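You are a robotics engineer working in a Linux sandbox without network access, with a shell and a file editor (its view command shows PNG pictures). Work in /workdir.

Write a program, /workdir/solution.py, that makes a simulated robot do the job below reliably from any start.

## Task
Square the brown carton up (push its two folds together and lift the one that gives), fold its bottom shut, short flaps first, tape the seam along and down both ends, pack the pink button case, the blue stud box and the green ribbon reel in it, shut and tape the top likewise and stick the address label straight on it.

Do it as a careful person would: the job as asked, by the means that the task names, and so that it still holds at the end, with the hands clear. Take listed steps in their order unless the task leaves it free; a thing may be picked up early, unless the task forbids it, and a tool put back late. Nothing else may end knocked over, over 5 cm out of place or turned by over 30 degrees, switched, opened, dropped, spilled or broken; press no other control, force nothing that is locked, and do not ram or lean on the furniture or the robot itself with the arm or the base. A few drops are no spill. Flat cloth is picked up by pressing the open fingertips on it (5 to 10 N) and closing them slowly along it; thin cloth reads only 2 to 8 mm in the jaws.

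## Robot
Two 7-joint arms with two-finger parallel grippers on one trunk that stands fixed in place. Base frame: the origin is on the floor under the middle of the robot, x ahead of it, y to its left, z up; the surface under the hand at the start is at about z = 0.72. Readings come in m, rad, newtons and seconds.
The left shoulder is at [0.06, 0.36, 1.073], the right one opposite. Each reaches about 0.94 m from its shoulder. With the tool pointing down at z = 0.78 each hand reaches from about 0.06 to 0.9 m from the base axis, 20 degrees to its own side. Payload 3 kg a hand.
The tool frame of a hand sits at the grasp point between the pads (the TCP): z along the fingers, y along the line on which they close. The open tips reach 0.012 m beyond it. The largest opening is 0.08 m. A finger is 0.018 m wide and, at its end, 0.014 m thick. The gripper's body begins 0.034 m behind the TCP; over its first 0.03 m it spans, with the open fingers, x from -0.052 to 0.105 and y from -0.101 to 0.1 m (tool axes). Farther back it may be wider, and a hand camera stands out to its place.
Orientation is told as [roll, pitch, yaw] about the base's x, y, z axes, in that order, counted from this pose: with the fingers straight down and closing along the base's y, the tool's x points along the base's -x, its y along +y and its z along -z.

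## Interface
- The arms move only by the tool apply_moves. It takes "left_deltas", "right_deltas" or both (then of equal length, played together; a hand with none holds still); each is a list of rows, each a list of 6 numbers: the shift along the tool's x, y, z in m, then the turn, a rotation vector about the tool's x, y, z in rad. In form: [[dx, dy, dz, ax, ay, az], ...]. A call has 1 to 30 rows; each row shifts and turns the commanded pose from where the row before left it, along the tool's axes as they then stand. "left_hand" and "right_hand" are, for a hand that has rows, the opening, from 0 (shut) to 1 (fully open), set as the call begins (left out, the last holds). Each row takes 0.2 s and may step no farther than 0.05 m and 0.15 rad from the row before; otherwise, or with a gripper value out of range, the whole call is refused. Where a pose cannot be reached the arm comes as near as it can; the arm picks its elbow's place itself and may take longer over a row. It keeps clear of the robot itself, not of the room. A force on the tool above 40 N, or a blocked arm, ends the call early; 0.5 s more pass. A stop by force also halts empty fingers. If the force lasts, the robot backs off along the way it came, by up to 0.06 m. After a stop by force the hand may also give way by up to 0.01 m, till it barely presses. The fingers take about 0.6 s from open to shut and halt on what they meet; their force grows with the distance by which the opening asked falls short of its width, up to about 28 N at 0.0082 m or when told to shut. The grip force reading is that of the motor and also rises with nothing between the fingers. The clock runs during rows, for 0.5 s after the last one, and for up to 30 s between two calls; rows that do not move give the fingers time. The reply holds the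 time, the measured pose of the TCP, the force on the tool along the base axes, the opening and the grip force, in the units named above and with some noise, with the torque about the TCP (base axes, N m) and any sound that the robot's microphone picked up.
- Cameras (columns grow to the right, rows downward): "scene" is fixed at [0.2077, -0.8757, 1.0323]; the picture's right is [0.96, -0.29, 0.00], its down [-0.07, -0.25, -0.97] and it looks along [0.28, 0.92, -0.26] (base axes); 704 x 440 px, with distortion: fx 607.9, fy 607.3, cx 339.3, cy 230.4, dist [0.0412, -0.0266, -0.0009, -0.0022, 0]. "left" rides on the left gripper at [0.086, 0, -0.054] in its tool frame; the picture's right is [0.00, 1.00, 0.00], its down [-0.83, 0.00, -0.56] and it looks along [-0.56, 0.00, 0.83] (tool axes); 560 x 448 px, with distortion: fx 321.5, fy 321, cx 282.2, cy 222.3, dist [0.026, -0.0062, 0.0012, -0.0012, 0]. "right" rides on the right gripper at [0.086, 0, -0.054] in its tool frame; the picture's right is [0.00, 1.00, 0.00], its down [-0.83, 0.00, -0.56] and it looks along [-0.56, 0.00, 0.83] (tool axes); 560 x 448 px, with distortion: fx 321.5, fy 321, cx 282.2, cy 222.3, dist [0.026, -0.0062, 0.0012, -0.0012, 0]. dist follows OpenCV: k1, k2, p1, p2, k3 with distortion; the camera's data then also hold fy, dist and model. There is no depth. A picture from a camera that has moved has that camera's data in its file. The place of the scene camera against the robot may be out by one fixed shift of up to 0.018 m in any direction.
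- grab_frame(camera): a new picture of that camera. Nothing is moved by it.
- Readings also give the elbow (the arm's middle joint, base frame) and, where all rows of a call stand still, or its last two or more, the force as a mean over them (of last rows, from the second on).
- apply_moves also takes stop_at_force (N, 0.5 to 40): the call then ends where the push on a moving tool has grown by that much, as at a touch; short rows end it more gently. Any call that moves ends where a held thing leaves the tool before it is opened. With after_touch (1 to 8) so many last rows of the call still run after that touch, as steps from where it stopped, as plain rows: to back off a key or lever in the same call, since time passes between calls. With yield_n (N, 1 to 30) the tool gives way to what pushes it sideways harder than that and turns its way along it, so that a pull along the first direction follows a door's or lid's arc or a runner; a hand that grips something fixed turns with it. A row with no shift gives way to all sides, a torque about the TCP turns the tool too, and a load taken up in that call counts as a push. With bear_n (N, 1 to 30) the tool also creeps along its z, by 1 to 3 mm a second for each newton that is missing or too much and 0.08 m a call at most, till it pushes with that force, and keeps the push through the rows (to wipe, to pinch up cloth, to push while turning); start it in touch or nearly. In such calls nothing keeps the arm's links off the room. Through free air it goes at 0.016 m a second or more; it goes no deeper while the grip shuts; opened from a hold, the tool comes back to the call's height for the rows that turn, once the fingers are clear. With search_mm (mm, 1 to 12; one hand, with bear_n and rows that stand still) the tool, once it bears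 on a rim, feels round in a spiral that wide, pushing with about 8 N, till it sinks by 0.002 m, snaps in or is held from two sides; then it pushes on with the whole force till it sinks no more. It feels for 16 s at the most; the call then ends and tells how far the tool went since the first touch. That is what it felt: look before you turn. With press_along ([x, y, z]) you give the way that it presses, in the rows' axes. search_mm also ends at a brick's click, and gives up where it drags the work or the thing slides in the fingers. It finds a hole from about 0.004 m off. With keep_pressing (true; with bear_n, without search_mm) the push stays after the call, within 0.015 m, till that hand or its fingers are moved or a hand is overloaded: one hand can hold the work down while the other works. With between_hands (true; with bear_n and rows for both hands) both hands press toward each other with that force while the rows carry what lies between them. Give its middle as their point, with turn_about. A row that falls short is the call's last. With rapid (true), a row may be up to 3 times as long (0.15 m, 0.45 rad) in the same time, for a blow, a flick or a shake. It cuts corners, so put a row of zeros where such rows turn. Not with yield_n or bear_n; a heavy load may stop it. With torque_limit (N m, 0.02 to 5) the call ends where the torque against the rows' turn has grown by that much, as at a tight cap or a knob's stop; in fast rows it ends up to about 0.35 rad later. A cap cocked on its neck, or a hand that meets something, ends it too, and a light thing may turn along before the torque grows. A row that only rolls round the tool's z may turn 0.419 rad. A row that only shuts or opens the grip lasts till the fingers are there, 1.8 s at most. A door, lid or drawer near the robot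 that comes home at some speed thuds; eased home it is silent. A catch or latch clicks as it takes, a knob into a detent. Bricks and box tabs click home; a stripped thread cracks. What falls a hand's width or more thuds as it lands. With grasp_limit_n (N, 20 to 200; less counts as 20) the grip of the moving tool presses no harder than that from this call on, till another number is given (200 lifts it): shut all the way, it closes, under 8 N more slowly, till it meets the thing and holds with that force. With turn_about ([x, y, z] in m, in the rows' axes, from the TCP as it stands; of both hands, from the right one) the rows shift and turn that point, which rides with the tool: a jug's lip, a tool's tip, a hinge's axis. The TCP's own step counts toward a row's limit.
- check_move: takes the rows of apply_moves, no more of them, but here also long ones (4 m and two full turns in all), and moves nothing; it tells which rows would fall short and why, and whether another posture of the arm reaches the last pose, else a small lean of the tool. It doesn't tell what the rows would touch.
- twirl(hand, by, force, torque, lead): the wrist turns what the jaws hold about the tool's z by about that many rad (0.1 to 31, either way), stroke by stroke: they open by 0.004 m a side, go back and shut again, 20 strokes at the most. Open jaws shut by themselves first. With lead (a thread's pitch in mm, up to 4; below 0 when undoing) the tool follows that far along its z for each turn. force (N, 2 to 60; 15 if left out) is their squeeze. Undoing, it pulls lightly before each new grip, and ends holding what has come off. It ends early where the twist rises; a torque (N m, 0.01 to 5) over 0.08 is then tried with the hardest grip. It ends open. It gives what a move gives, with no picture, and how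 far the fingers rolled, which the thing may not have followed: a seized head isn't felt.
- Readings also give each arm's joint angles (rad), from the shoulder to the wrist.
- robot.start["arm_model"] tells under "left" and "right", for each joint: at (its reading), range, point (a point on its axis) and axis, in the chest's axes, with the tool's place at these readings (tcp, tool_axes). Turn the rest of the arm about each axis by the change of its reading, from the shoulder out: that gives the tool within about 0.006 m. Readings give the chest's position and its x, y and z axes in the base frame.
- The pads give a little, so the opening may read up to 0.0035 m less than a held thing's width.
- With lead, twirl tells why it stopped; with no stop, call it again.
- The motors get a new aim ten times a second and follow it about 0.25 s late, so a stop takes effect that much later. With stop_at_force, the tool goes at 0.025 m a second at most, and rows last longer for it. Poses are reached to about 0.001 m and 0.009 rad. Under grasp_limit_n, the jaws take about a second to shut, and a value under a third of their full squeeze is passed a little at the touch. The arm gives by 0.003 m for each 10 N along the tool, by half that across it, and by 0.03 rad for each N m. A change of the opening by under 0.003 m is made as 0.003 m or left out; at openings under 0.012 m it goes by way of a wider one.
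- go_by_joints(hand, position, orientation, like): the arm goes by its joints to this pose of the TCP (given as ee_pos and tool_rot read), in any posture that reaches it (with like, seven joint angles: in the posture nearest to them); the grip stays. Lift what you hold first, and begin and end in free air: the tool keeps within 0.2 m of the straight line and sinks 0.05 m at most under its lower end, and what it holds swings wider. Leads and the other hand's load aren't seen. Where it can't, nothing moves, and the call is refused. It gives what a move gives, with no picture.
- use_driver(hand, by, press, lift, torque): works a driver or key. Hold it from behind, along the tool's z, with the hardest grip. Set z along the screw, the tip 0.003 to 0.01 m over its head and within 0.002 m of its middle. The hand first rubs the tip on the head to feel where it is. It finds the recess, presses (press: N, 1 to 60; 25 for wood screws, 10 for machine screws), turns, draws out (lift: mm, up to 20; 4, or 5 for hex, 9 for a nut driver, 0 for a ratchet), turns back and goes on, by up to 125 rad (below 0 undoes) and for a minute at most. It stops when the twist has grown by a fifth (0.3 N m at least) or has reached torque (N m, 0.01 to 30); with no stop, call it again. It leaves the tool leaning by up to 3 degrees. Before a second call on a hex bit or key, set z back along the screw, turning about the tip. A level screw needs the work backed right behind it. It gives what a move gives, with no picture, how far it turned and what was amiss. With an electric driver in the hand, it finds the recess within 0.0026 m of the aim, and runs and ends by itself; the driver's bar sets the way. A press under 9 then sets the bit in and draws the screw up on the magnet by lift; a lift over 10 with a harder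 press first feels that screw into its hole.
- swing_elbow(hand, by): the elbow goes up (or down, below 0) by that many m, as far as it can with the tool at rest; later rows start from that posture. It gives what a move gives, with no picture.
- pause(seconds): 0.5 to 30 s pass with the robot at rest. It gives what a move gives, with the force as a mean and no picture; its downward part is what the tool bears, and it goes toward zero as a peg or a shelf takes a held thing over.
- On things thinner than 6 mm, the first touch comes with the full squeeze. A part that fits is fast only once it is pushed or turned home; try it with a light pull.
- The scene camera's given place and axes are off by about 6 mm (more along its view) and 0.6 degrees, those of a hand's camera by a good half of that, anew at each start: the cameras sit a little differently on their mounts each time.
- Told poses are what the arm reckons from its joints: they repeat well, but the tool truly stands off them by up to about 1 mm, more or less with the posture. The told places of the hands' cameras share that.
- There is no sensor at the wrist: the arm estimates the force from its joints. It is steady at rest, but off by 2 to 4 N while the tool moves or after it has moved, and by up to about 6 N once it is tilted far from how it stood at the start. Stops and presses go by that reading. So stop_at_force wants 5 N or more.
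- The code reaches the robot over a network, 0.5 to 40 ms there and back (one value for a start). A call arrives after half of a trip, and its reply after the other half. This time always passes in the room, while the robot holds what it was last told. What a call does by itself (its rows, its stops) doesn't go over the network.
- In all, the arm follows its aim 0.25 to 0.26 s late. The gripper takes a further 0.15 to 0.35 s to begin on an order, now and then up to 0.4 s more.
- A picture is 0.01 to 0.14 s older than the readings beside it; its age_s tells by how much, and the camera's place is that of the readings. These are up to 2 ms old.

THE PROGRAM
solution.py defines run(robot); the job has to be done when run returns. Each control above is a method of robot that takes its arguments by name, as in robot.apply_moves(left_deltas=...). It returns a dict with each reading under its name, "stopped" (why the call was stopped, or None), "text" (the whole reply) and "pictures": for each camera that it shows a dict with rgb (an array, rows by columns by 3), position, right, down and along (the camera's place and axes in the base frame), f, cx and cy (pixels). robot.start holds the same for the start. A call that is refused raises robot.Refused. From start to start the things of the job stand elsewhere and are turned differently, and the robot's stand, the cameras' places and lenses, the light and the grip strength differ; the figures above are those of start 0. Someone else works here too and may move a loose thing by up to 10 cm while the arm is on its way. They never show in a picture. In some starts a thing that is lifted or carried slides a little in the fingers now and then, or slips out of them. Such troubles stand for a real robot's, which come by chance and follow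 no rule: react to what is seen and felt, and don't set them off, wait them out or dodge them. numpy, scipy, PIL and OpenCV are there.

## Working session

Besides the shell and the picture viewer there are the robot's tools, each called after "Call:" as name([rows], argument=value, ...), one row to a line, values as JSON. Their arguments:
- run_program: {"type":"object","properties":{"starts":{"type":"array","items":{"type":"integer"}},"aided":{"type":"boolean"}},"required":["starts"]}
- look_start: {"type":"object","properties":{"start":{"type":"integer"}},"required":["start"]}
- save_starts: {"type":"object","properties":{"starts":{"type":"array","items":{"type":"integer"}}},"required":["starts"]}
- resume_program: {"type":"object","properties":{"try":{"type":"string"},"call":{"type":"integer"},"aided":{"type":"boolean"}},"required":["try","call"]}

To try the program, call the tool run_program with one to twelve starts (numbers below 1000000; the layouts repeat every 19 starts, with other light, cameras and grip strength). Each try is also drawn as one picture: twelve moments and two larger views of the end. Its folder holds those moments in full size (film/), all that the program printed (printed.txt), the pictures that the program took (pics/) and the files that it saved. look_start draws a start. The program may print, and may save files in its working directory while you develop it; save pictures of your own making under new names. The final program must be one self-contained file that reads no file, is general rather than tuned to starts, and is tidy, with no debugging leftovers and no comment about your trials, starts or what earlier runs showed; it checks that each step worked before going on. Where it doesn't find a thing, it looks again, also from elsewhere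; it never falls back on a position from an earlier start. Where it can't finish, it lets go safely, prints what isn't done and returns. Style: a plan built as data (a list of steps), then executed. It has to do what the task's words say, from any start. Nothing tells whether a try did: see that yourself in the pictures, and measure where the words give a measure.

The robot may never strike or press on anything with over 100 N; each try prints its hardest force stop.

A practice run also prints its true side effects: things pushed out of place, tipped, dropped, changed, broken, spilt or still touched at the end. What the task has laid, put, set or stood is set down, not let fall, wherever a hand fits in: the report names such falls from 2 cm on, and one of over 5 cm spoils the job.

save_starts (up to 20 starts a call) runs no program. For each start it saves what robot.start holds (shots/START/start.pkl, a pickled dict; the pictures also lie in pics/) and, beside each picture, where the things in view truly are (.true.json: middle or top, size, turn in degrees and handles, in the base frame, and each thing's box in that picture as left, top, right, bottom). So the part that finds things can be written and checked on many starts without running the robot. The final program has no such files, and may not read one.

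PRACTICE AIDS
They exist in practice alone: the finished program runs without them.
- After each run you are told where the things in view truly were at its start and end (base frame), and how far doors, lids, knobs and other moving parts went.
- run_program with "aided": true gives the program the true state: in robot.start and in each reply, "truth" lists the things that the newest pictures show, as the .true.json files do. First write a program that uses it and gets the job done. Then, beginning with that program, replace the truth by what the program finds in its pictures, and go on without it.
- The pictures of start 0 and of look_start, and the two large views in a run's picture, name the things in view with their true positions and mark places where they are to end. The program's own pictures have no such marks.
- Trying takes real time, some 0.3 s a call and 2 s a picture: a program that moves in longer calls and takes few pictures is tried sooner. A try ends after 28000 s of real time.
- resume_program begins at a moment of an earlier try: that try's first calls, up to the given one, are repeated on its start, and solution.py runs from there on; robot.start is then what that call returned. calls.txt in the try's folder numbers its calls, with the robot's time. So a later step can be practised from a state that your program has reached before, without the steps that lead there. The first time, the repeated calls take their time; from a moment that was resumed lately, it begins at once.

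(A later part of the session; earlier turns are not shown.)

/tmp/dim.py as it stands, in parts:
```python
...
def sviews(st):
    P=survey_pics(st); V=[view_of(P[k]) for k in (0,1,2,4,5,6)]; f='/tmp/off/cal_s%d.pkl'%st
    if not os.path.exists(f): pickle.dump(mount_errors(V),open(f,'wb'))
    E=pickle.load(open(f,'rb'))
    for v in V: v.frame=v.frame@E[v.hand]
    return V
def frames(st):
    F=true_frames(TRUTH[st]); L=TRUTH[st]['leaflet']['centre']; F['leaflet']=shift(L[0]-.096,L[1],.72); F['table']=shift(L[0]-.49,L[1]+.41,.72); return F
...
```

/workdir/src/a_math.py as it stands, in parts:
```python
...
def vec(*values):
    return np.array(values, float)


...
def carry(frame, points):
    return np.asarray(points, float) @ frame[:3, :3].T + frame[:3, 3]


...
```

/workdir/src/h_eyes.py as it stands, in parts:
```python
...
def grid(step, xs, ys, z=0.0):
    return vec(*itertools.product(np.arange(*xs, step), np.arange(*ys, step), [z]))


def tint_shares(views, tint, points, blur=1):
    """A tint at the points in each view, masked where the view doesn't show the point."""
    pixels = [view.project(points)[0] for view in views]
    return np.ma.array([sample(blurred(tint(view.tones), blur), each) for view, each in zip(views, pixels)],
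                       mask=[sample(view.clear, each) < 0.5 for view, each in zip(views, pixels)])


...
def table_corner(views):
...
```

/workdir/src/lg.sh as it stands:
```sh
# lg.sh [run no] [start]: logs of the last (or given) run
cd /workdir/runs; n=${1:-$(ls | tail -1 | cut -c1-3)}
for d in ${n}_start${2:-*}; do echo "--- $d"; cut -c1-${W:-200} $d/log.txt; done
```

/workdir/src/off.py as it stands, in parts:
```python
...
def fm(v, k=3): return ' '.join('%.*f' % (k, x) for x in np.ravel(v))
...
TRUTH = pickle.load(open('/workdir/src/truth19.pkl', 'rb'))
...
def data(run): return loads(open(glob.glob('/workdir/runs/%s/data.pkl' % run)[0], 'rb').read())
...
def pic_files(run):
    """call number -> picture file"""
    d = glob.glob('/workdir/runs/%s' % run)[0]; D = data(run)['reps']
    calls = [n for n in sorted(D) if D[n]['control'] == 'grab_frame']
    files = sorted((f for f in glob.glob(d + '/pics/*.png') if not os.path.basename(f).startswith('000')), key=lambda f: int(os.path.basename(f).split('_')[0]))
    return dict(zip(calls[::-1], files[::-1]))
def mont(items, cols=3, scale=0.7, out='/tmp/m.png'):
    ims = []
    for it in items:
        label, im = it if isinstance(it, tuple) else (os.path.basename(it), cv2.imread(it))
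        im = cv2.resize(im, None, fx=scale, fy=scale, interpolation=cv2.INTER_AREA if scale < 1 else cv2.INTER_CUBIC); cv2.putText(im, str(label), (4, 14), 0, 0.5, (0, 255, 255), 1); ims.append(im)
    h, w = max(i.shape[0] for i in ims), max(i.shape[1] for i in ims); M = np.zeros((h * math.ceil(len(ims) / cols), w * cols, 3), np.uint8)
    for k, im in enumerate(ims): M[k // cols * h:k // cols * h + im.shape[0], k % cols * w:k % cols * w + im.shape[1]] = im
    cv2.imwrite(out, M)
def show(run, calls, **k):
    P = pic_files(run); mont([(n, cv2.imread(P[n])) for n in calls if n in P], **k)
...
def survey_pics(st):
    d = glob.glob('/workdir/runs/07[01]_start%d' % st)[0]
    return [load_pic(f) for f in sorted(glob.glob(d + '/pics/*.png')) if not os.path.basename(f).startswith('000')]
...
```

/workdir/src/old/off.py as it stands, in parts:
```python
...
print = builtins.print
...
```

```bash
cd /workdir/src; cat off.py; for f in /tmp/dim.py /tmp/v.py /tmp/f.py /tmp/c.py /tmp/t.py; do echo "#### $f"; cat $f; done
```

```text
"""offline helpers: exec(open('/workdir/src/off.py').read())"""
import os, sys, builtins, pickle, glob, time
os.makedirs('/tmp/off', exist_ok=True); os.chdir('/tmp/off')
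for f in sorted(glob.glob('/workdir/src/[a-w]_*.py')): exec(compile(open(f).read(), f, 'exec'))
np.set_printoptions(precision=4, suppress=True, linewidth=160)
def fm(v, k=3): return ' '.join('%.*f' % (k, x) for x in np.ravel(v))
class Fake:
    class Refused(Exception): pass
    def __init__(s, start): s.start = start
def rig_at(run, n):
    d = glob.glob('/workdir/runs/%s*' % run)[0]
    return Rig(Fake(pickle.load(open(d + '/reps.pkl', 'rb'))[n]))
TRUTH = pickle.load(open('/workdir/src/truth19.pkl', 'rb'))
def truth_room(rig, L):
    rig.obstacles['table'] = [Box(shift(L[0] - 0.2, L[1] - 0.6, 0.62), vec(0.29, 1.01, 0.1))]
    rig.obstacles['leaflet'] = leaflet_boxes(shift(L[0] - 0.098, L[1], 0.72))
    rig.obstacles['clutter'] = [Box(shift(L[0] + x, L[1] + y, 0.72), vec(0.022, 0.022, 0.11)) for x, y in ((-0.161, -0.408), (-0.241, -0.45), (-0.161, -0.493))]
def true_frames(T):
    F = lambda n, z, a=0: place(*T[n]['centre'][:2], z, T[n]['yaw'] + a)
    out = {n: F(n, 0.72 + h[2]) for n, h in GOODS.items() if n in T}
    if 'red tape gun' in T: out['gun'] = F('red tape gun', 0.749) @ shift(0.1415, -0.0505)
    if 'address label' in T: out['label'] = F('address label', 0.795, 90)
    if 'brown carton' in T: out['flat'] = F('brown carton', 0.72, 90)
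    return out
def fake_rig(st):
    rig = rig_at('078', 520); T = TRUTH[st]
    for h in HANDS: rig.reading[h + '_joint angles'] = list(REST); rig.aim[h] = tool_pose(h, REST); rig.reading[h + '_finger_gap'] = 0.08
    rig.L = T['leaflet']['centre']; truth_room(rig, rig.L); rig.F = true_frames(T)
    rig.obstacles['gun'] = gun_boxes(rig.F['gun']); rig.obstacles['feeder'] = feeder_boxes(rig.F['label'])
    return rig
def explain(rig, motion, keep=()):
    if motion is None: return 'unreachable'
    room, goals = rig.rate(motion, keep); work = motion.work; paths = paths_of(motion.legs)
    if goals is None: return 'unreachable'
    steps = subdivide({h: p[0] for h, p in paths.items()}, paths, 0.03, 0.14); out = []; B = {}
    for h in paths:
        on = subdivide({h: paths[h][-1]}, {h: motion.onward.get(h, paths[h][-1:])}, 0.03, 0.14)[h]
        q = follow(h, goals.get(h, rig.joints(h)), steps[h] + on)[0]; b = rig.balls(h, q, rig.widest(h, motion)); n = len(b); B[h] = b[:len(steps[h]) + 1]
        for name, boxes in rig.obstacles.items():
            hi = WRIST_BALLS if name in work else ARM_BALLS + len(HAND_BALLS) if (name == 'table' and work) else b.shape[1]
            g = box_gap(b[:, BASE_BALLS:hi, None], boxes); k = np.unravel_index(g.argmin(), g.shape); out.append((g.min(), '%s:%s b%d @%d%%' % (h[0], name, k[1] + BASE_BALLS, 100 * k[0] / n)))
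        g = own_gap(b); out.append((g.min(), '%s:own @%d%%' % (h[0], 100 * g.argmin() / n)))
        mg = joint_margin(q).min(); sw = np.abs(np.diff(q, axis=0)).max(); extra = locals().get('extra', '') + (' [%s m%.2f s%.1f]' % (h[0], mg, sw) if mg < 0.1 or sw > 0.5 else '')
    if len(paths) == 2: g = ball_gap(B['left'], B['right']) - ARMS_APART; out.append((g.min(), 'arms @%d%%' % (100 * g.argmin() / len(g))))
    return '; '.join('%d %s' % (1000 * g, t) for g, t in sorted(out)[:2]) + extra
def ev(rig, boxes, motions, gun=False, **k):
    rig.obstacles['carton'] = boxes; g = rig.obstacles['gun']
    if gun: rig.load['right'] = held(GUN_BALLS, GUN_GRIP); del rig.obstacles['gun']; rig.reading['right_finger_gap'] = 0.022
    r, q, m = rig.choose(motions, **k); rig.last = (m, explain(rig, m) if getattr(rig, 'loud', 0) else '')
    rig.load['right'] = NOTHING; rig.obstacles['gun'] = g; rig.reading['right_finger_gap'] = 0.08
    return r
def sv(rig, c, f, *a, **k): return ev(rig, standing_boxes(c), f(c, *a), **k)
def ogrid(title, xs, ys, fs):
    print(title, '  cols y =', fm(ys, 2))
    for x in xs: print('  x=%.2f ' % x + ' | '.join(' '.join(('%3d' % max(-99, 1000 * r) if r > -0.9 else '  .') for r in (f(x, y) for y in ys)) for f in fs), flush=True)
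class _U(pickle.Unpickler):
    def persistent_load(self, i): return None if i[0] == 'rig' else globals()[i[0]](*i[1])
import io
def loads(b): return _U(io.BytesIO(b)).load()
def data(run): return loads(open(glob.glob('/workdir/runs/%s/data.pkl' % run)[0], 'rb').read())
def job_at(run, n):
    s = loads(pickle.load(open(glob.glob('/workdir/runs/%s/states.pkl' % run)[0], 'rb'))[n][1])
    job = Job.__new__(Job); job.rig = Rig(Fake(data(run)['reps'][n])); vars(job).update(s['job']); vars(job.rig).update(s['rig']); return job
def trace(run, a, b, hands=HANDS, frame=None):
    D = data(run)['reps']
    for n in range(a, b + 1):
        r = D[n]
        if r['control'] == 'grab_frame': continue
        for h in hands:
            aim = D[n + 1]['aim'][h] if n + 1 in D else r['aim'][h]; p = vec(*r[h + '_ee_pos'])
            print(n, r['control'][:5], 't=%.1f' % r['t'], h[0], 'p', fm(p, 4), 'e', fm((p - aim[:3, 3]) * 1000, 1), 'F', fm(r[h + '_wrist_force'], 1), 'g', r[h + '_finger_gap'], 'q', fm(r[h + '_joint angles'], 2) if joint_margin(vec(*r[h + '_joint angles'])) < 0.15 else '')
def pic_files(run):
    """call number -> picture file"""
    d = glob.glob('/workdir/runs/%s' % run)[0]; D = data(run)['reps']
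    calls = [n for n in sorted(D) if D[n]['control'] == 'grab_frame']
    files = sorted((f for f in glob.glob(d + '/pics/*.png') if not os.path.basename(f).startswith('000')), key=lambda f: int(os.path.basename(f).split('_')[0]))
    return dict(zip(calls[::-1], files[::-1]))
def mont(items, cols=3, scale=0.7, out='/tmp/m.png'):
    ims = []
    for it in items:
        label, im = it if isinstance(it, tuple) else (os.path.basename(it), cv2.imread(it))
        im = cv2.resize(im, None, fx=scale, fy=scale, interpolation=cv2.INTER_AREA if scale < 1 else cv2.INTER_CUBIC); cv2.putText(im, str(label), (4, 14), 0, 0.5, (0, 255, 255), 1); ims.append(im)
    h, w = max(i.shape[0] for i in ims), max(i.shape[1] for i in ims); M = np.zeros((h * math.ceil(len(ims) / cols), w * cols, 3), np.uint8)
    for k, im in enumerate(ims): M[k // cols * h:k // cols * h + im.shape[0], k % cols * w:k % cols * w + im.shape[1]] = im
    cv2.imwrite(out, M)
def show(run, calls, **k):
    P = pic_files(run); mont([(n, cv2.imread(P[n])) for n in calls if n in P], **k)
import json
def load_pic(f):
    c = json.load(open(f[:-3] + 'json')); c['rgb'] = cv2.imread(f)[..., ::-1].copy(); c['file'] = f; c['hand'] = f[:-4].split('_')[-1]; return c
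def survey_pics(st):
    d = glob.glob('/workdir/runs/07[01]_start%d' % st)[0]
    return [load_pic(f) for f in sorted(glob.glob(d + '/pics/*.png')) if not os.path.basename(f).startswith('000')]
def view_of(p, rep=None, errors=None):
    h = p['hand']; cam = pose(p['position'], vec(p['right'], p['down'], p['along']).T); tool = cam @ np.linalg.inv(CAMERA_MOUNT)
    f = finger_cover(rep[h + '_finger_gap'] if rep else 0.08); balls = np.c_[carry(tool, f[:, :3]), f[:, 3]]
    if rep: o = OTHER[h]; balls = np.vstack([balls, arm_balls(o, vec(*rep[o + '_joint angles']), finger_balls(rep[o + '_finger_gap']))[0, FOREARM_BALLS:]])
    v = View(p, h, balls)
    if errors: v.frame = v.frame @ errors[h]
    return v
class Run:
    def __init__(s, name):
        s.name = name; s.D = data(name); s.P = pic_files(name); f = '/tmp/off/cal_%s.pkl' % name
        if not os.path.exists(f): pickle.dump(mount_errors([view_of(load_pic(s.P[n]), s.D['reps'][n]) for n in sorted(s.P)[:6]]), open(f, 'wb'))
        s.errors = pickle.load(open(f, 'rb'))
    def views(s, calls): return [view_of(load_pic(s.P[n]), s.D['reps'][n], s.errors) for n in calls]
def overlay(view, wire, frame, angles, k=2, crop=None, gain=1.4):
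    im = cv2.resize(np.uint8(np.clip(view.rgb[..., ::-1] * (gain * 0.6 + 0.4 * view.clear[..., None] * gain), 0, 255)), None, fx=k, fy=k, interpolation=cv2.INTER_CUBIC)
    p, a, seen = wire.visible(frame, angles, [view]); px = view.project(p[seen[0]])[0]
    for q in px:
        if abs(q) < 3000: cv2.circle(im, (int(((q.real + .5) * k - .5) * 8), int(((q.imag + .5) * k - .5) * 8)), 8, (255, 255, 0), -1, cv2.LINE_AA, 3)
    if crop:
        c = ((px.real.max() + px.real.min()) / 2 * k, (px.imag.max() + px.imag.min()) / 2 * k); im = cv2.getRectSubPix(im, (crop, crop), (float(round(c[0])) + .5, float(round(c[1])) + .5))
    return im
#### /tmp/dim.py
exec(open('/workdir/src/off.py').read())

Qs={'pink button case':dict(x=.037,y=.024,z=.013,c=0),'blue stud box':dict(x=.0425,y=.025,z=.016,c=0),REEL:dict(r=.0255,z=.0135,r2=.023,h=.011),
 'gun':dict(a=-.296,b=-.164,y=.033,w=.011,h=.016,cx=-.106,cy=.06,r=.036,z=.029),'label':dict(x=.057,y=.038,a=-.033,b=.085,w=.06,t=-.001),'leaflet':dict(w=.21,l=.327,a=.036,z=0.0,t=.0015),'table':dict(t=.03,z=0)}
def shape(n):
    Q=Qs[n]
    if n==REEL: return drum(shift(z=Q['z']),Q['r'],.0005)+drum(np.eye(4),Q['r2'],Q['h'])
    if n in GOODS: return [Box(shift(z=Q['c']),vec(Q['x'],Q['y'],Q['z']))]
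    if n=='gun': return [Box(shift((Q['a']+Q['b'])/2,Q['y']),vec((Q['b']-Q['a'])/2,Q['w'],Q['h']))]+drum(shift(Q['cx'],Q['cy'],Q['z']),Q['r'],.0005)
    if n=='label': return [Box(np.eye(4),vec(Q['x'],Q['y'],.0003)),block(shift((Q['a']+Q['b'])/2,0,-.075),(Q['b']-Q['a'])/2,Q['w'],.075+Q['t'])]
    if n=='leaflet': return [block(shift(z=Q['z'])@turn(Y,Q['a']*1000),Q['t'],Q['w'],Q['l'])]
    if n=='table': return [block(shift(.29,-.6,-Q['t']+Q['z']),.29,.6,Q['t'])]
def sviews(st):
    P=survey_pics(st); V=[view_of(P[k]) for k in (0,1,2,4,5,6)]; f='/tmp/off/cal_s%d.pkl'%st
    if not os.path.exists(f): pickle.dump(mount_errors(V),open(f,'wb'))
    E=pickle.load(open(f,'rb'))
    for v in V: v.frame=v.frame@E[v.hand]
    return V
def frames(st):
    F=true_frames(TRUTH[st]); L=TRUTH[st]['leaflet']['centre']; F['leaflet']=shift(L[0]-.096,L[1],.72); F['table']=shift(L[0]-.49,L[1]+.41,.72); return F
if __name__=='__main__':
  S={st:sviews(st) for st in (0,2,3,7,10,13)}
  for n in [list(Qs)[int(k)] for k in sys.argv[1:]]:
    Fs={st:frames(st)[n] for st in S}; Q=Qs[n]
    def total(keep=0):
        W=Wireframe(lambda a:shape(n),vec(),T_[n]); t=0
        for st in S:
            f=W.refine(S[st],Fs[st],vec(),(0.004,0.001,0.0007) if keep else (0.001,0.0007)); t+=f.support
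            if keep: Fs[st]=f.frame
        return t/len(S)
    for it in range(3):
        total(1)
        for k in Q:
            q=Q[k]; vs=q+vec(-2,-1,0,1,2)*0.001/(1+it//2); r=[]
            for v in vs: Q[k]=v; r.append(total())
            Q[k]=round(vs[np.argmax(r)],5)
    print(n,'%.3f'%total(1),{k:float(v) for k,v in Q.items()}); print('   ',' | '.join(fm(difference(frames(st)[n],Fs[st])[[0,1,5]]*(1000,1000,57.3),1) for st in S),flush=True)
    for V in S.values():
        for v in V: v.fields={k:f for k,f in v.fields.items() if k[0] is None}
#### /tmp/v.py
__name__='x'; exec(open('/tmp/dim.py').read())
for st in range(int(sys.argv[1]),19,2):
    V=sviews(st); F=frames(st); F['tape gun']=F['gun']; F['flat carton']=F['flat']; table=None; out=[]
    for n in ('table',*SIGNS):
        t=time.time(); f=discover(n,V,table)
        if n=='table': table=f.frame
        d=difference(F[n],f.frame)[[0,1,5]]*(1000,1000,57.3)
        if n in GOODS: d[2]=0 if n==REEL else (d[2]+90)%180-90
        out.append('%s %s s%.2f %.1fs'%(n[:4],fm(d,0),f.support,time.time()-t))
    print(st,' | '.join(out),flush=True)
#### /tmp/f.py
exec(open('/workdir/src/off.py').read())
rng=np.random.default_rng(int(os.environ.get('SEED',0))); MOVE=float(os.environ.get('MOVE',0))
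for rn in sys.argv[1:]:
    R=Run(rn); print('--',rn)
    for kind,name,calls,guess,s in R.D['looks']:
        if kind!='find' or s is None: continue
        V=R.views(calls); t=time.time()
        if MOVE:
            a=rng.uniform(0,360); m=shift(MOVE*cos(a),MOVE*sin(a)); g=m@frame_of(guess)@turn(Z,rng.uniform(-10,10)); guess=guess._replace(frame=g) if name=='carton' else g
        f=find_fit(name,V,guess); d=difference(frame_of(s),f.frame)[[0,1,5]]*(1000,1000,57.3)
        if name in GOODS: d[2]=0 if name==REEL else (d[2]+90)%180-90
        da=f.angles[:4]-np.r_[s.long,s.short] if name=='carton' else vec(0)
        bad=np.abs(d).max()>3 or np.abs(da).max()>8
        if bad or not MOVE: print('!' if bad else ' ',calls[0],name[:6],fm(d,1),'s%.2f'%f.support,'%.1fs'%(time.time()-t),fm(f.angles,0),'|',fm(da,0) if name=='carton' else '',flush=True)
#### /tmp/c.py
exec(open('/workdir/src/off.py').read())
rng=np.random.default_rng(0)
for rn in sys.argv[1:]:
    R=Run(rn); print('--',rn)
    for kind,name,calls,guess,s in R.D['looks']:
        if kind!='confirm' or s is None: continue
        V=R.views(calls); W,F,A=wire_of(name,s); f=W.refine(V,F,A,(0.003,0.0015,0.0007)); d=difference(F,f.frame)[[0,1,5]]*(1000,1000,57.3); n=np.sum(W.scores(V,F,A,1)[1])
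        o=[]
        for k in range(12):
            a=rng.uniform(0,360); r=rng.uniform(0.015,0.1); G=shift(r*cos(a),r*sin(a))@F; g=W.refine(V,G,A,(0.003,0.0015,0.0007)); o.append(g.support)
        print(calls[0],name[:6],fm(d,0),'n%d s%.2f'%(n,f.support),'| moved',fm(np.sort(o)[::-1][:4],2))
#### /tmp/t.py
exec(open('/workdir/src/off.py').read())
for st in (range(int(sys.argv[1]),19,2) if len(sys.argv)<3 else map(int,sys.argv[1:])):
    rig=fake_rig(st); L=np.array(rig.L[:2]); t=time.time(); P=Planner(rig); rooms=[]
    def bp(c,m,tr,f=P.best_place):
        fr,sw=f(c,m,tr); rooms.append(min(m(fr),*(P.attempt(x)[0] for x in tr(fr)))); return fr,sw
    P.best_place=bp
    try: pl,swept=P.places(rig.F['flat'],rig.F['gun'],rig.F['label'])
    except Trouble as e: print(st,e,rooms); continue
    t1=time.time()-t; out=[]
    job=Job.__new__(Job); job.rig=rig; job.where={}; job.places,job.swept=pl,swept
    for n in GOODS: job.note(n,rig.F[n])
    job.note('flat carton',rig.F['flat'])
    def act(name,motions):
        r,_,m=rig.choose(motions(job.where[name])); e=list(m.legs[-1].poses[-1].values())[0]
        out.append('%s %s->%s %s %d'%(name[:4],fm(job.where[name][:2,3]-L,2),fm(e[:2,3]-L,2),m.note or 'slide',1000*r)); return m
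    job.act=act
    try: job.make_room()
    except Trouble as e: out.append(str(e))
    out.append(fm([1000*job.access(n) for n in GOODS],0))
    print(st,fm(L,2),'%.0fs %.0fs'%(t1,time.time()-t),'|',' | '.join('%s %d'%(fm(f[:2,3]-L,2),round(yaw_of(f))) for f in pl),'' if pl.flat is rig.F['flat'] else 'drag',fm(vec(*rooms)*1000,0),out,flush=True)
```

```bash
cd /workdir/src; W=150 bash lg.sh 087 1; ls /workdir/runs | tail -30; du -sh /workdir/runs; df -h /workdir | tail -1
```

```text
--- 087_start1
== 0 @0 t=0 (0s) look the table over
   places 0.418 -0.054 3 | 0.418 -0.139 -19 | 0.458 -0.139 0
== 1 @25 t=30 (33s) move the goods out of the way
== 2 @38 t=57 (61s) slide the flat carton to where there is room
   (43 green ribbon reel 0.608 -0.098 0.734 -102.0 -> 0.623 -0.067 0.734 -102.0 t0)
   see 44 flat carton off 0 0 -0.0  [2.0, 178.0]
   see 59 flat carton off 1 -2 0.0  [2.0, 178.0]
== 3 @59 t=87 (94s) square the carton up
   room 63 10
   REFUSED 81 go_by_joints: it found no way there; nothing moved right 1.39 0.44 -1.50 2.70 0.59 1.97 0.45
   see 87 squared carton off -0 24 0.0  [92.7, 87.3, 87.3]
== 4 @87 t=145 (160s) stand it bottom up
   see 113 carton off 0 1 -0.3 2 2 / 0 0 [88.8, 88.8, 91.2]
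== 5 @113 t=195 (223s) fold the short bottom flaps in
   see 128 carton off 1 1 0.6 98 98 / 0 0 [89.1, 89.1, 90.9]
== 6 @128 t=224 (261s) fold the long bottom flaps down
   see 145 carton off -1 -2 -0.9 97 97 / 53 53 [88.0, 88.0, 92.0]
== 7 @145 t=257 (298s) take the tape gun
   see 150 tape gun off 0 0 0.0  
   (158 red tape gun 0.504 -0.430 0.749 3.0 -> 0.503 -0.430 0.949 3.0 t0)
   grip 158 -0.0010 0.0003 0.0000 0.0010 0.0070 0.0014 0
== 8 @158 t=279 (324s) tape the bottom
   heard 192 ['snap']
== 9 @195 t=369 (509s) put the tape gun back
   see 210 carton off -1 -1 0.6 97 97 / 90 90 [87.7, 87.7, 92.3]
== 10 @210 t=393 (549s) set the carton straight
   room 216 74
   [217] l p=0.471 0.002 0.861 e=-0.1 -0.4 -0.0 F=-0.8 0.0 1.5 g=0.0598
   [217] r p=0.374 -0.282 0.861 e=-0.9 0.1 0.5 F=1.3 1.1 0.4 g=0.0598
   [220] l p=0.465 -0.013 0.861 e=-1.0 -0.3 -0.0 F=-0.9 -0.3 1.6 g=0.0598
   [220] r p=0.380 -0.267 0.861 e=-0.0 -0.2 0.5 F=0.1 -0.2 0.4 g=0.0598
   (221 red tape gun 0.503 -0.430 0.949 3.0 -> 0.503 -0.430 0.749 3.0 t0)
      wall [87.7] ('0.349 -0.113 0.839', -108.0, 90) []
   [222] l p=0.463 -0.025 0.860 e=2.6 4.6 -0.5 F=2.7 10.8 2.4 g=0.0598
   [222] r p=0.384 -0.255 0.861 e=-1.3 -4.1 0.3 F=-3.8 -10.7 -0.3 g=0.0598
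      wall [87.7] ('0.348 -0.114 0.839', -107.0, 90) []
   [224] l p=0.463 -0.025 0.865 e=2.8 4.5 -0.3 F=3.1 11.9 2.3 g=0.0598
   [224] r p=0.385 -0.255 0.865 e=-0.7 -4.0 -0.2 F=-3.5 -10.9 -0.9 g=0.0598
      wall [87.7] ('0.348 -0.115 0.839', -107.0, 90) []
   [226] l p=0.464 -0.023 0.864 e=2.3 4.4 -0.8 F=2.7 12.0 1.5 g=0.0598
   [226] r p=0.400 -0.257 0.865 e=-1.3 -4.3 0.5 F=-3.6 -12.0 -0.6 g=0.0598
      wall [87.7] ('0.349 -0.118 0.839', -103.0, 90) []
   [228] l p=0.464 -0.021 0.865 e=1.4 4.6 -0.1 F=2.8 12.1 1.6 g=0.0598
   [228] r p=0.416 -0.258 0.865 e=-0.9 -4.1 -0.1 F=-3.5 -13.6 -0.9 g=0.0598
      wall [87.7] ('0.349 -0.121 0.839', -99.0, 90) []
   [230] l p=0.465 -0.019 0.864 e=1.7 4.6 -0.8 F=1.7 11.1 1.4 g=0.0598
   [230] r p=0.432 -0.259 0.866 e=-0.7 -4.4 0.6 F=-2.1 -12.0 -1.0 g=0.0598
      wall [87.7] ('0.349 -0.126 0.839', -95.0, 90) []
   [232] l p=0.465 -0.018 0.864 e=1.3 5.0 -0.6 F=0.8 11.7 1.8 g=0.0598
   [232] r p=0.448 -0.259 0.866 e=-0.5 -4.0 0.7 F=-1.8 -12.9 -1.6 g=0.0598
      wall [87.7] ('0.348 -0.132 0.839', -91.0, 90) ['0.491 -0.141 0.839']
   [234] l p=0.465 -0.018 0.864 e=0.2 4.3 -0.8 F=0.2 12.2 1.8 g=0.0598
   [234] r p=0.465 -0.259 0.865 e=0.4 -4.2 0.2 F=-0.8 -12.0 -0.3 g=0.0598
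      wall [87.7] ('0.349 -0.140 0.839', -87.0, 90) ['0.493 -0.138 0.839']
   [236] l p=0.465 -0.017 0.860 e=0.4 4.5 -0.7 F=0.1 12.5 1.9 g=0.0598
   [236] r p=0.465 -0.259 0.861 e=0.5 -3.9 0.4 F=-1.0 -13.0 0.3 g=0.0598
      wall [87.7] ('0.349 -0.139 0.839', -87.0, 90) ['0.493 -0.137 0.839']
   [238] l p=0.464 -0.009 0.860 e=-0.3 -0.7 -0.7 F=-0.4 -0.3 2.4 g=0.0598
   [238] r p=0.464 -0.268 0.861 e=-0.6 0.3 -0.1 F=-1.8 0.1 0.5 g=0.0598
      wall [87.7] ('0.349 -0.140 0.839', -87.0, 90) ['0.493 -0.138 0.839']
   [240] l p=0.465 0.014 0.960 e=0.0 0.2 -0.9 F=-0.2 -0.3 0.9 g=0.0598
   [240] r p=0.464 -0.291 0.961 e=-0.5 -0.1 -0.0 F=-0.8 -0.7 -1.0 g=0.0598
   room 244 42
   [245] l p=0.407 -0.051 1.105 e=-0.0 -0.3 0.0 F=-0.3 -0.8 0.3 g=0.0799
   [245] r p=0.407 -0.227 1.106 e=-0.0 -0.2 0.5 F=-0.5 0.4 -0.2 g=0.0799
   see 247 carton off -37 -0 2.2 97 97 / 90 90 [87.7, 87.7, 92.3]
== 11 @247 t=430 (601s) lay it on its side
   see 268 lying carton off 0 1 0.0  [87.7, 87.7]
== 12 @268 t=470 (644s) stand it upright
   see 291 carton off -0 -10 1.2 0 -0 / -0 1 [87.7, 92.3, 87.7]
== 13 @291 t=508 (694s) spread the long top flaps
   see 309 carton off -1 0 0.4 0 -0 / -58 -59 [87.7, 92.3, 87.7]
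== 14 @309 t=543 (733s) pack the pink button case
   (332 pink button case 0.371 0.165 0.735 65.0 -> 0.431 -0.095 0.742 -107.0 t0)
   see 333 carton off 0 1 -0.2 0 -0 / -58 -59 [87.7, 92.3, 87.7]
== 15 @333 t=586 (796s) pack the blue stud box
   (355 blue stud box 0.483 0.107 0.736 115.0 -> 0.401 -0.196 0.743 73.0 t0)
   see 356 carton off 1 -1 -0.0 0 -0 / -58 -59 [87.7, 92.3, 87.7]
== 16 @356 t=627 (846s) pack the green ribbon reel
   (379 green ribbon reel 0.623 -0.067 0.734 -102.0 -> 0.417 -0.144 0.772 1.0 t3)
   see 380 carton off 0 0 -0.0 0 -0 / -58 -59 [87.7, 92.3, 87.7]
== 17 @380 t=669 (906s) fold the short top flaps in
   see 396 carton off -1 -0 -0.1 85 84 / -58 -59 [87.7, 92.3, 87.7]
== 18 @396 t=704 (955s) fold the long top flaps down
   (414 green ribbon reel 0.417 -0.144 0.772 1.0 -> 0.426 -0.146 0.772 1.0 t3)
   (415 pink button case 0.432 -0.096 0.742 -107.0 -> 0.437 -0.097 0.742 -108.0 t0)
   see 415 carton off 7 1 0.3 87 87 / 48 46 [89.0, 91.0, 89.0]
== 19 @415 t=742 (1014s) take the tape gun
   see 421 tape gun off -1 0 0.0  
   (429 red tape gun 0.503 -0.430 0.749 3.0 -> 0.503 -0.429 0.948 3.0 t1)
   grip 429 0.0004 -0.0006 -0.0003 0.0000 0.0090 -0.0016 1
== 20 @429 t=764 (1042s) tape the top
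   heard 462 ['snap']
== 21 @465 t=847 (1196s) put the tape gun back
   (480 red tape gun 0.503 -0.429 0.948 3.0 -> 0.504 -0.430 0.749 3.0 t0)
   see 481 carton off 0 -0 0.1 90 90 / 90 90 [89.0, 91.0, 89.0]
== 22 @481 t=874 (1235s) peel the label off
   see 487 label off 0 -0 0.0  
== 23 @498 t=902 (1269s) lay the label on the carton
   (512 address label 0.636 0.154 0.883 -110.0 -> 0.398 -0.138 0.820 163.0 t0)
   see 513 carton off -0 3 -0.4 90 90 / 90 90 [89.0, 91.0, 89.0]
== 24 @513 t=930 (1307s) press the label down
   see 525 carton off 0 0 0.0 90 90 / 90 90 [89.0, 91.0, 89.0]
== 25 @525 t=958 (1335s) take the hands away
== end @528 t=964 (1340s) cpu 29 {'go_by_joints': 497, 'apply_moves': 638, 'grab_frame': 82, 'pause': 93}
079_start8
080_start8
081_start8
082_start1
082_start11
082_start16
082_start8
083_start1
083_start12
083_start16
083_start4
084_start1
084_start12
084_start16
084_start4
084_start7
084_start9
085_start1
085_start16
085_start4
085_start9
086_start9
087_start1
087_start12
087_start14
087_start16
087_start18
087_start4
088_start16
089_start12
1.2G	/workdir/runs
/dev/vda        252G  2.7G   79G   4% /
```

```bash
cd /workdir/src; cat > /tmp/a.py <<'E'
exec(open('/workdir/src/off.py').read())
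show('087_start1',[209,210,480,481,379,380],cols=3,scale=0.8)
E
python3 /tmp/a.py
```

```text
(no output)
```

View /tmp/m.png

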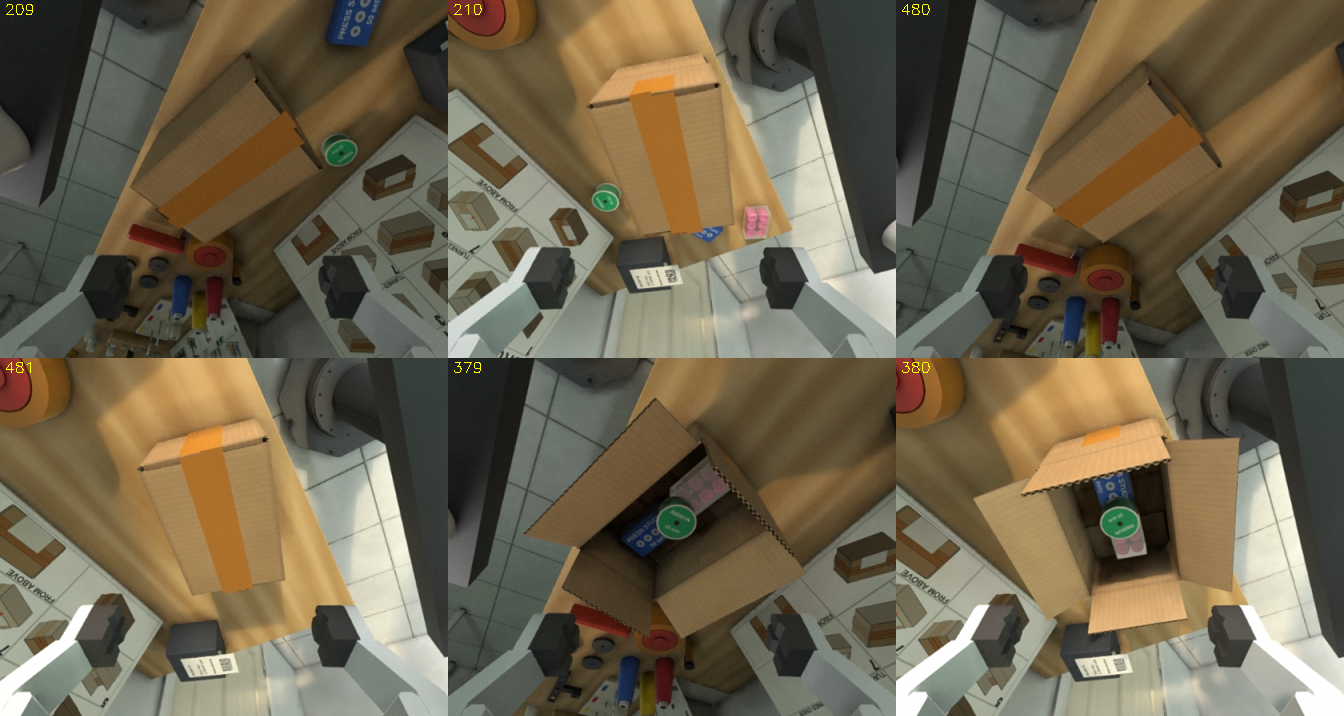

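```bash
cd /workdir/src; cat > /tmp/a.py <<'E'
exec(open('/workdir/src/off.py').read())
P=pic_files('087_start1'); print([n for n in sorted(P) if n>480])
show('087_start1',[n for n in sorted(P) if n>482][:6],cols=3,scale=0.8)
D=data('087_start1')['reps']
print([(n,D[n]['left_finger_gap']) for n in range(492,510)])
E
python3 /tmp/a.py
```

```text
[481, 487, 493, 498, 512, 513, 524, 525]
[(492, 0.0364), (493, 0.0364), (494, 0.0364), (495, 0.0031), (496, 0.0027), (497, 0.0003), (498, 0.0003), (499, 0.0003), (500, 0.0003), (501, 0.0003), (502, 0.0003), (503, 0.0122), (504, 0.0122), (505, 0.0122), (506, 0.0122), (507, 0.0122), (508, 0.0122), (509, 0.0122)]
```

View /tmp/m.png

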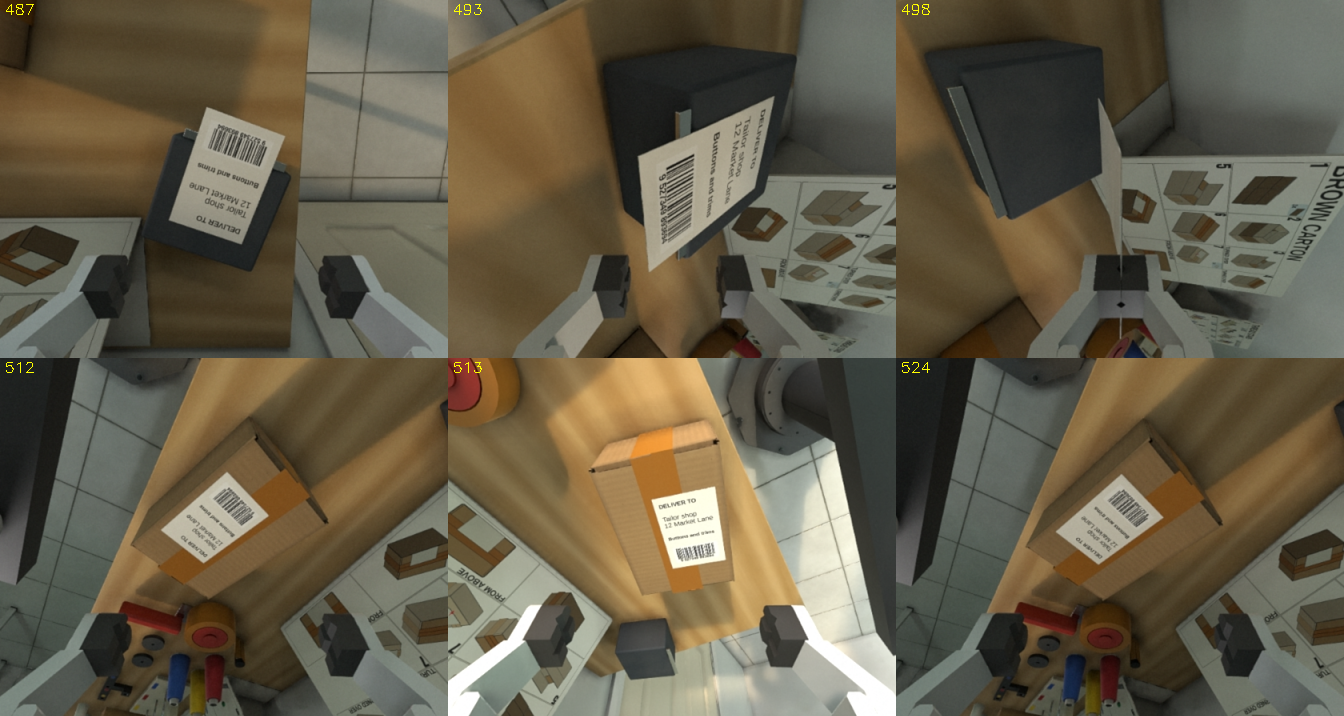

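```bash
cd /workdir/src; cat > /tmp/a.py <<'E'
__name__='x'; exec(open('/tmp/dim.py').read())
ims=[]
for st in (0,2,5,11,13,17):
    V=sviews(st); F=frames(st); t=time.time(); table=table_corner(V); L=TRUTH[st]['leaflet']['centre']
    print(st,fm(table[:2,3]-L[:2]),'%.1f'%(time.time()-t))
    cells=carry(table,grid(0.005,(0,0.58),(-1.2,0),0.0)).reshape(116,-1,3)
    im=np.zeros(cells.shape,np.uint8)
    for k,z in enumerate((0.03,0.06,0.09)):
        s=tint_shares(V,WOOD,cells+(0,0,z)); im[...,k]=255*((s.max(0).filled(1)<0.3)&(s.count(0)>=2))
    im=cv2.resize(im[::-1,::-1].copy(),None,fx=2.8,fy=2.8,interpolation=cv2.INTER_NEAREST)
    for x,y in ((-0.161,-0.408),(-0.241,-0.45),(-0.161,-0.493)):
        p=vec(L[0]+x,L[1]+y)-table[:2,3]; cv2.circle(im,(int(-p[1]*560),int((0.58-p[0])*560)),15,(0,0,255),1)
    ims.append((st,im))
mont(ims,cols=2,scale=1)
E
python3 /tmp/a.py
```

```text
0 -0.488 0.405 0.0
2 -0.475 0.416 0.0
5 -0.488 0.410 0.0
11 -0.488 0.410 0.0
13 -0.488 0.405 0.0
17 -0.488 0.405 0.0
```

View /tmp/m.png

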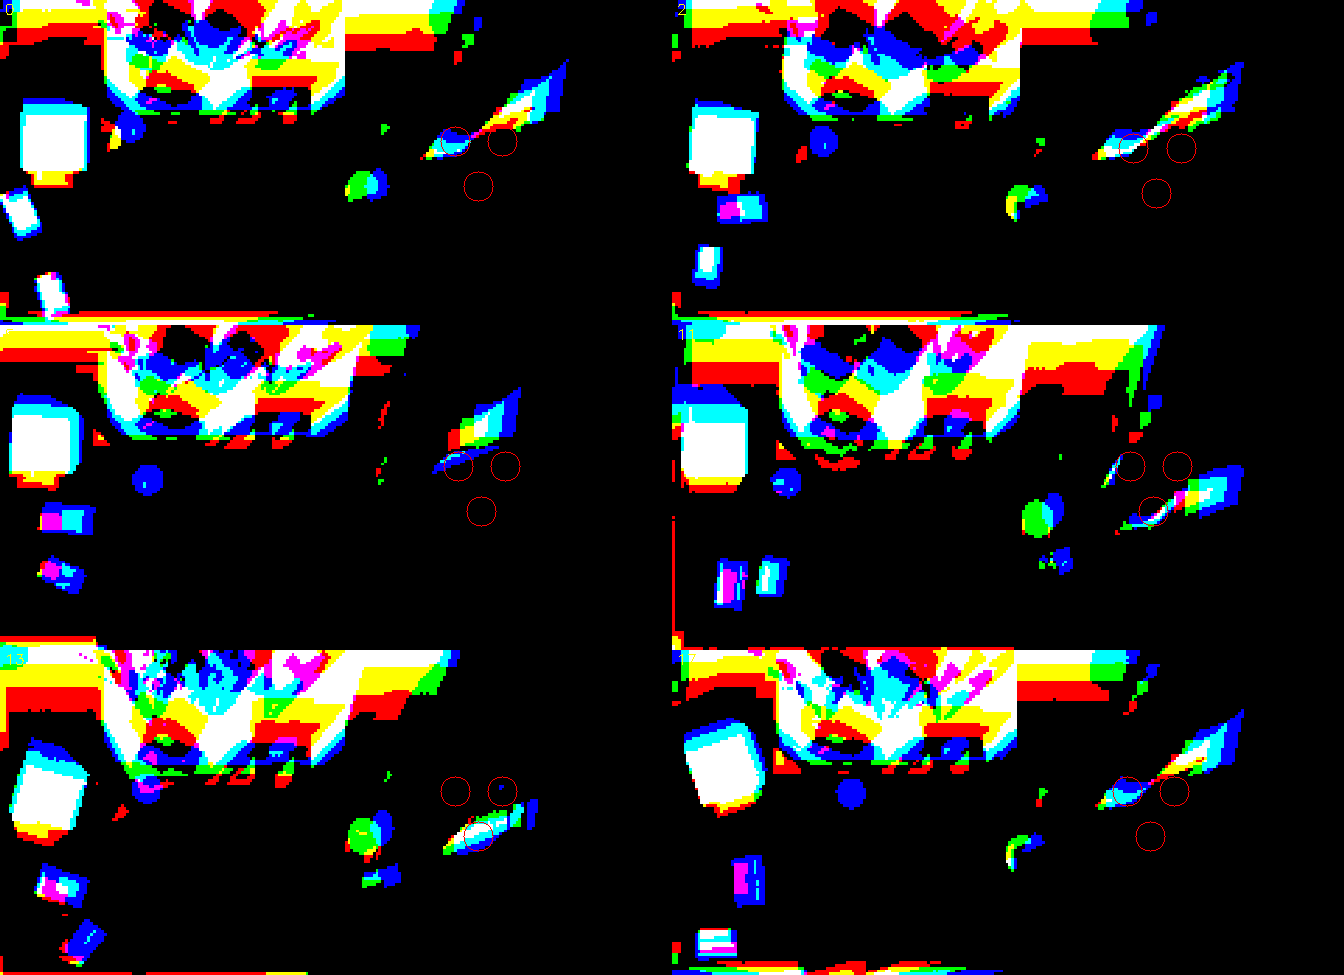

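```bash
cd /workdir/src; cat > /tmp/a.py <<'E'
exec(open('/workdir/src/off.py').read())
mont([p['file'] for st in (0,11) for p in survey_pics(st)[4:7]],cols=3,scale=0.8)
print([ (n,t.get('centre'),t.get('size')) for n,t in TRUTH[0].items() if 'carton' not in n])
E
python3 /tmp/a.py
```

```text
[('pink button case', [0.303, 0.1, 0.735], [0.08, 0.052, 0.03]), ('blue stud box', [0.452, 0.155, 0.736], [0.085, 0.05, 0.032]), ('green ribbon reel', [0.607, -0.04, 0.734], [0.056, 0.056, 0.028]), ('address label', [0.557, 0.095, 0.795], [0.076, 0.114, 0.0]), ('red tape gun', [0.461, -0.476, 0.749], [0.307, 0.125, 0.058]), ('blue thread cone', [0.502, -0.66, 0.774], [0.054, 0.054, 0.108]), ('label feeder', [0.583, 0.095, 0.757], [0.12, 0.118, 0.075]), ('leaflet', [0.743, -0.21, 0.853], [0.42, 0.193, 0.265]), ('door lever', [0.872, 0.412, 1.021], None), ('red thread cone', [0.582, -0.618, 0.774], [0.054, 0.054, 0.108]), ('rubber pad', [0.412, -0.622, 0.724], [0.054, 0.054, 0.009])]
```

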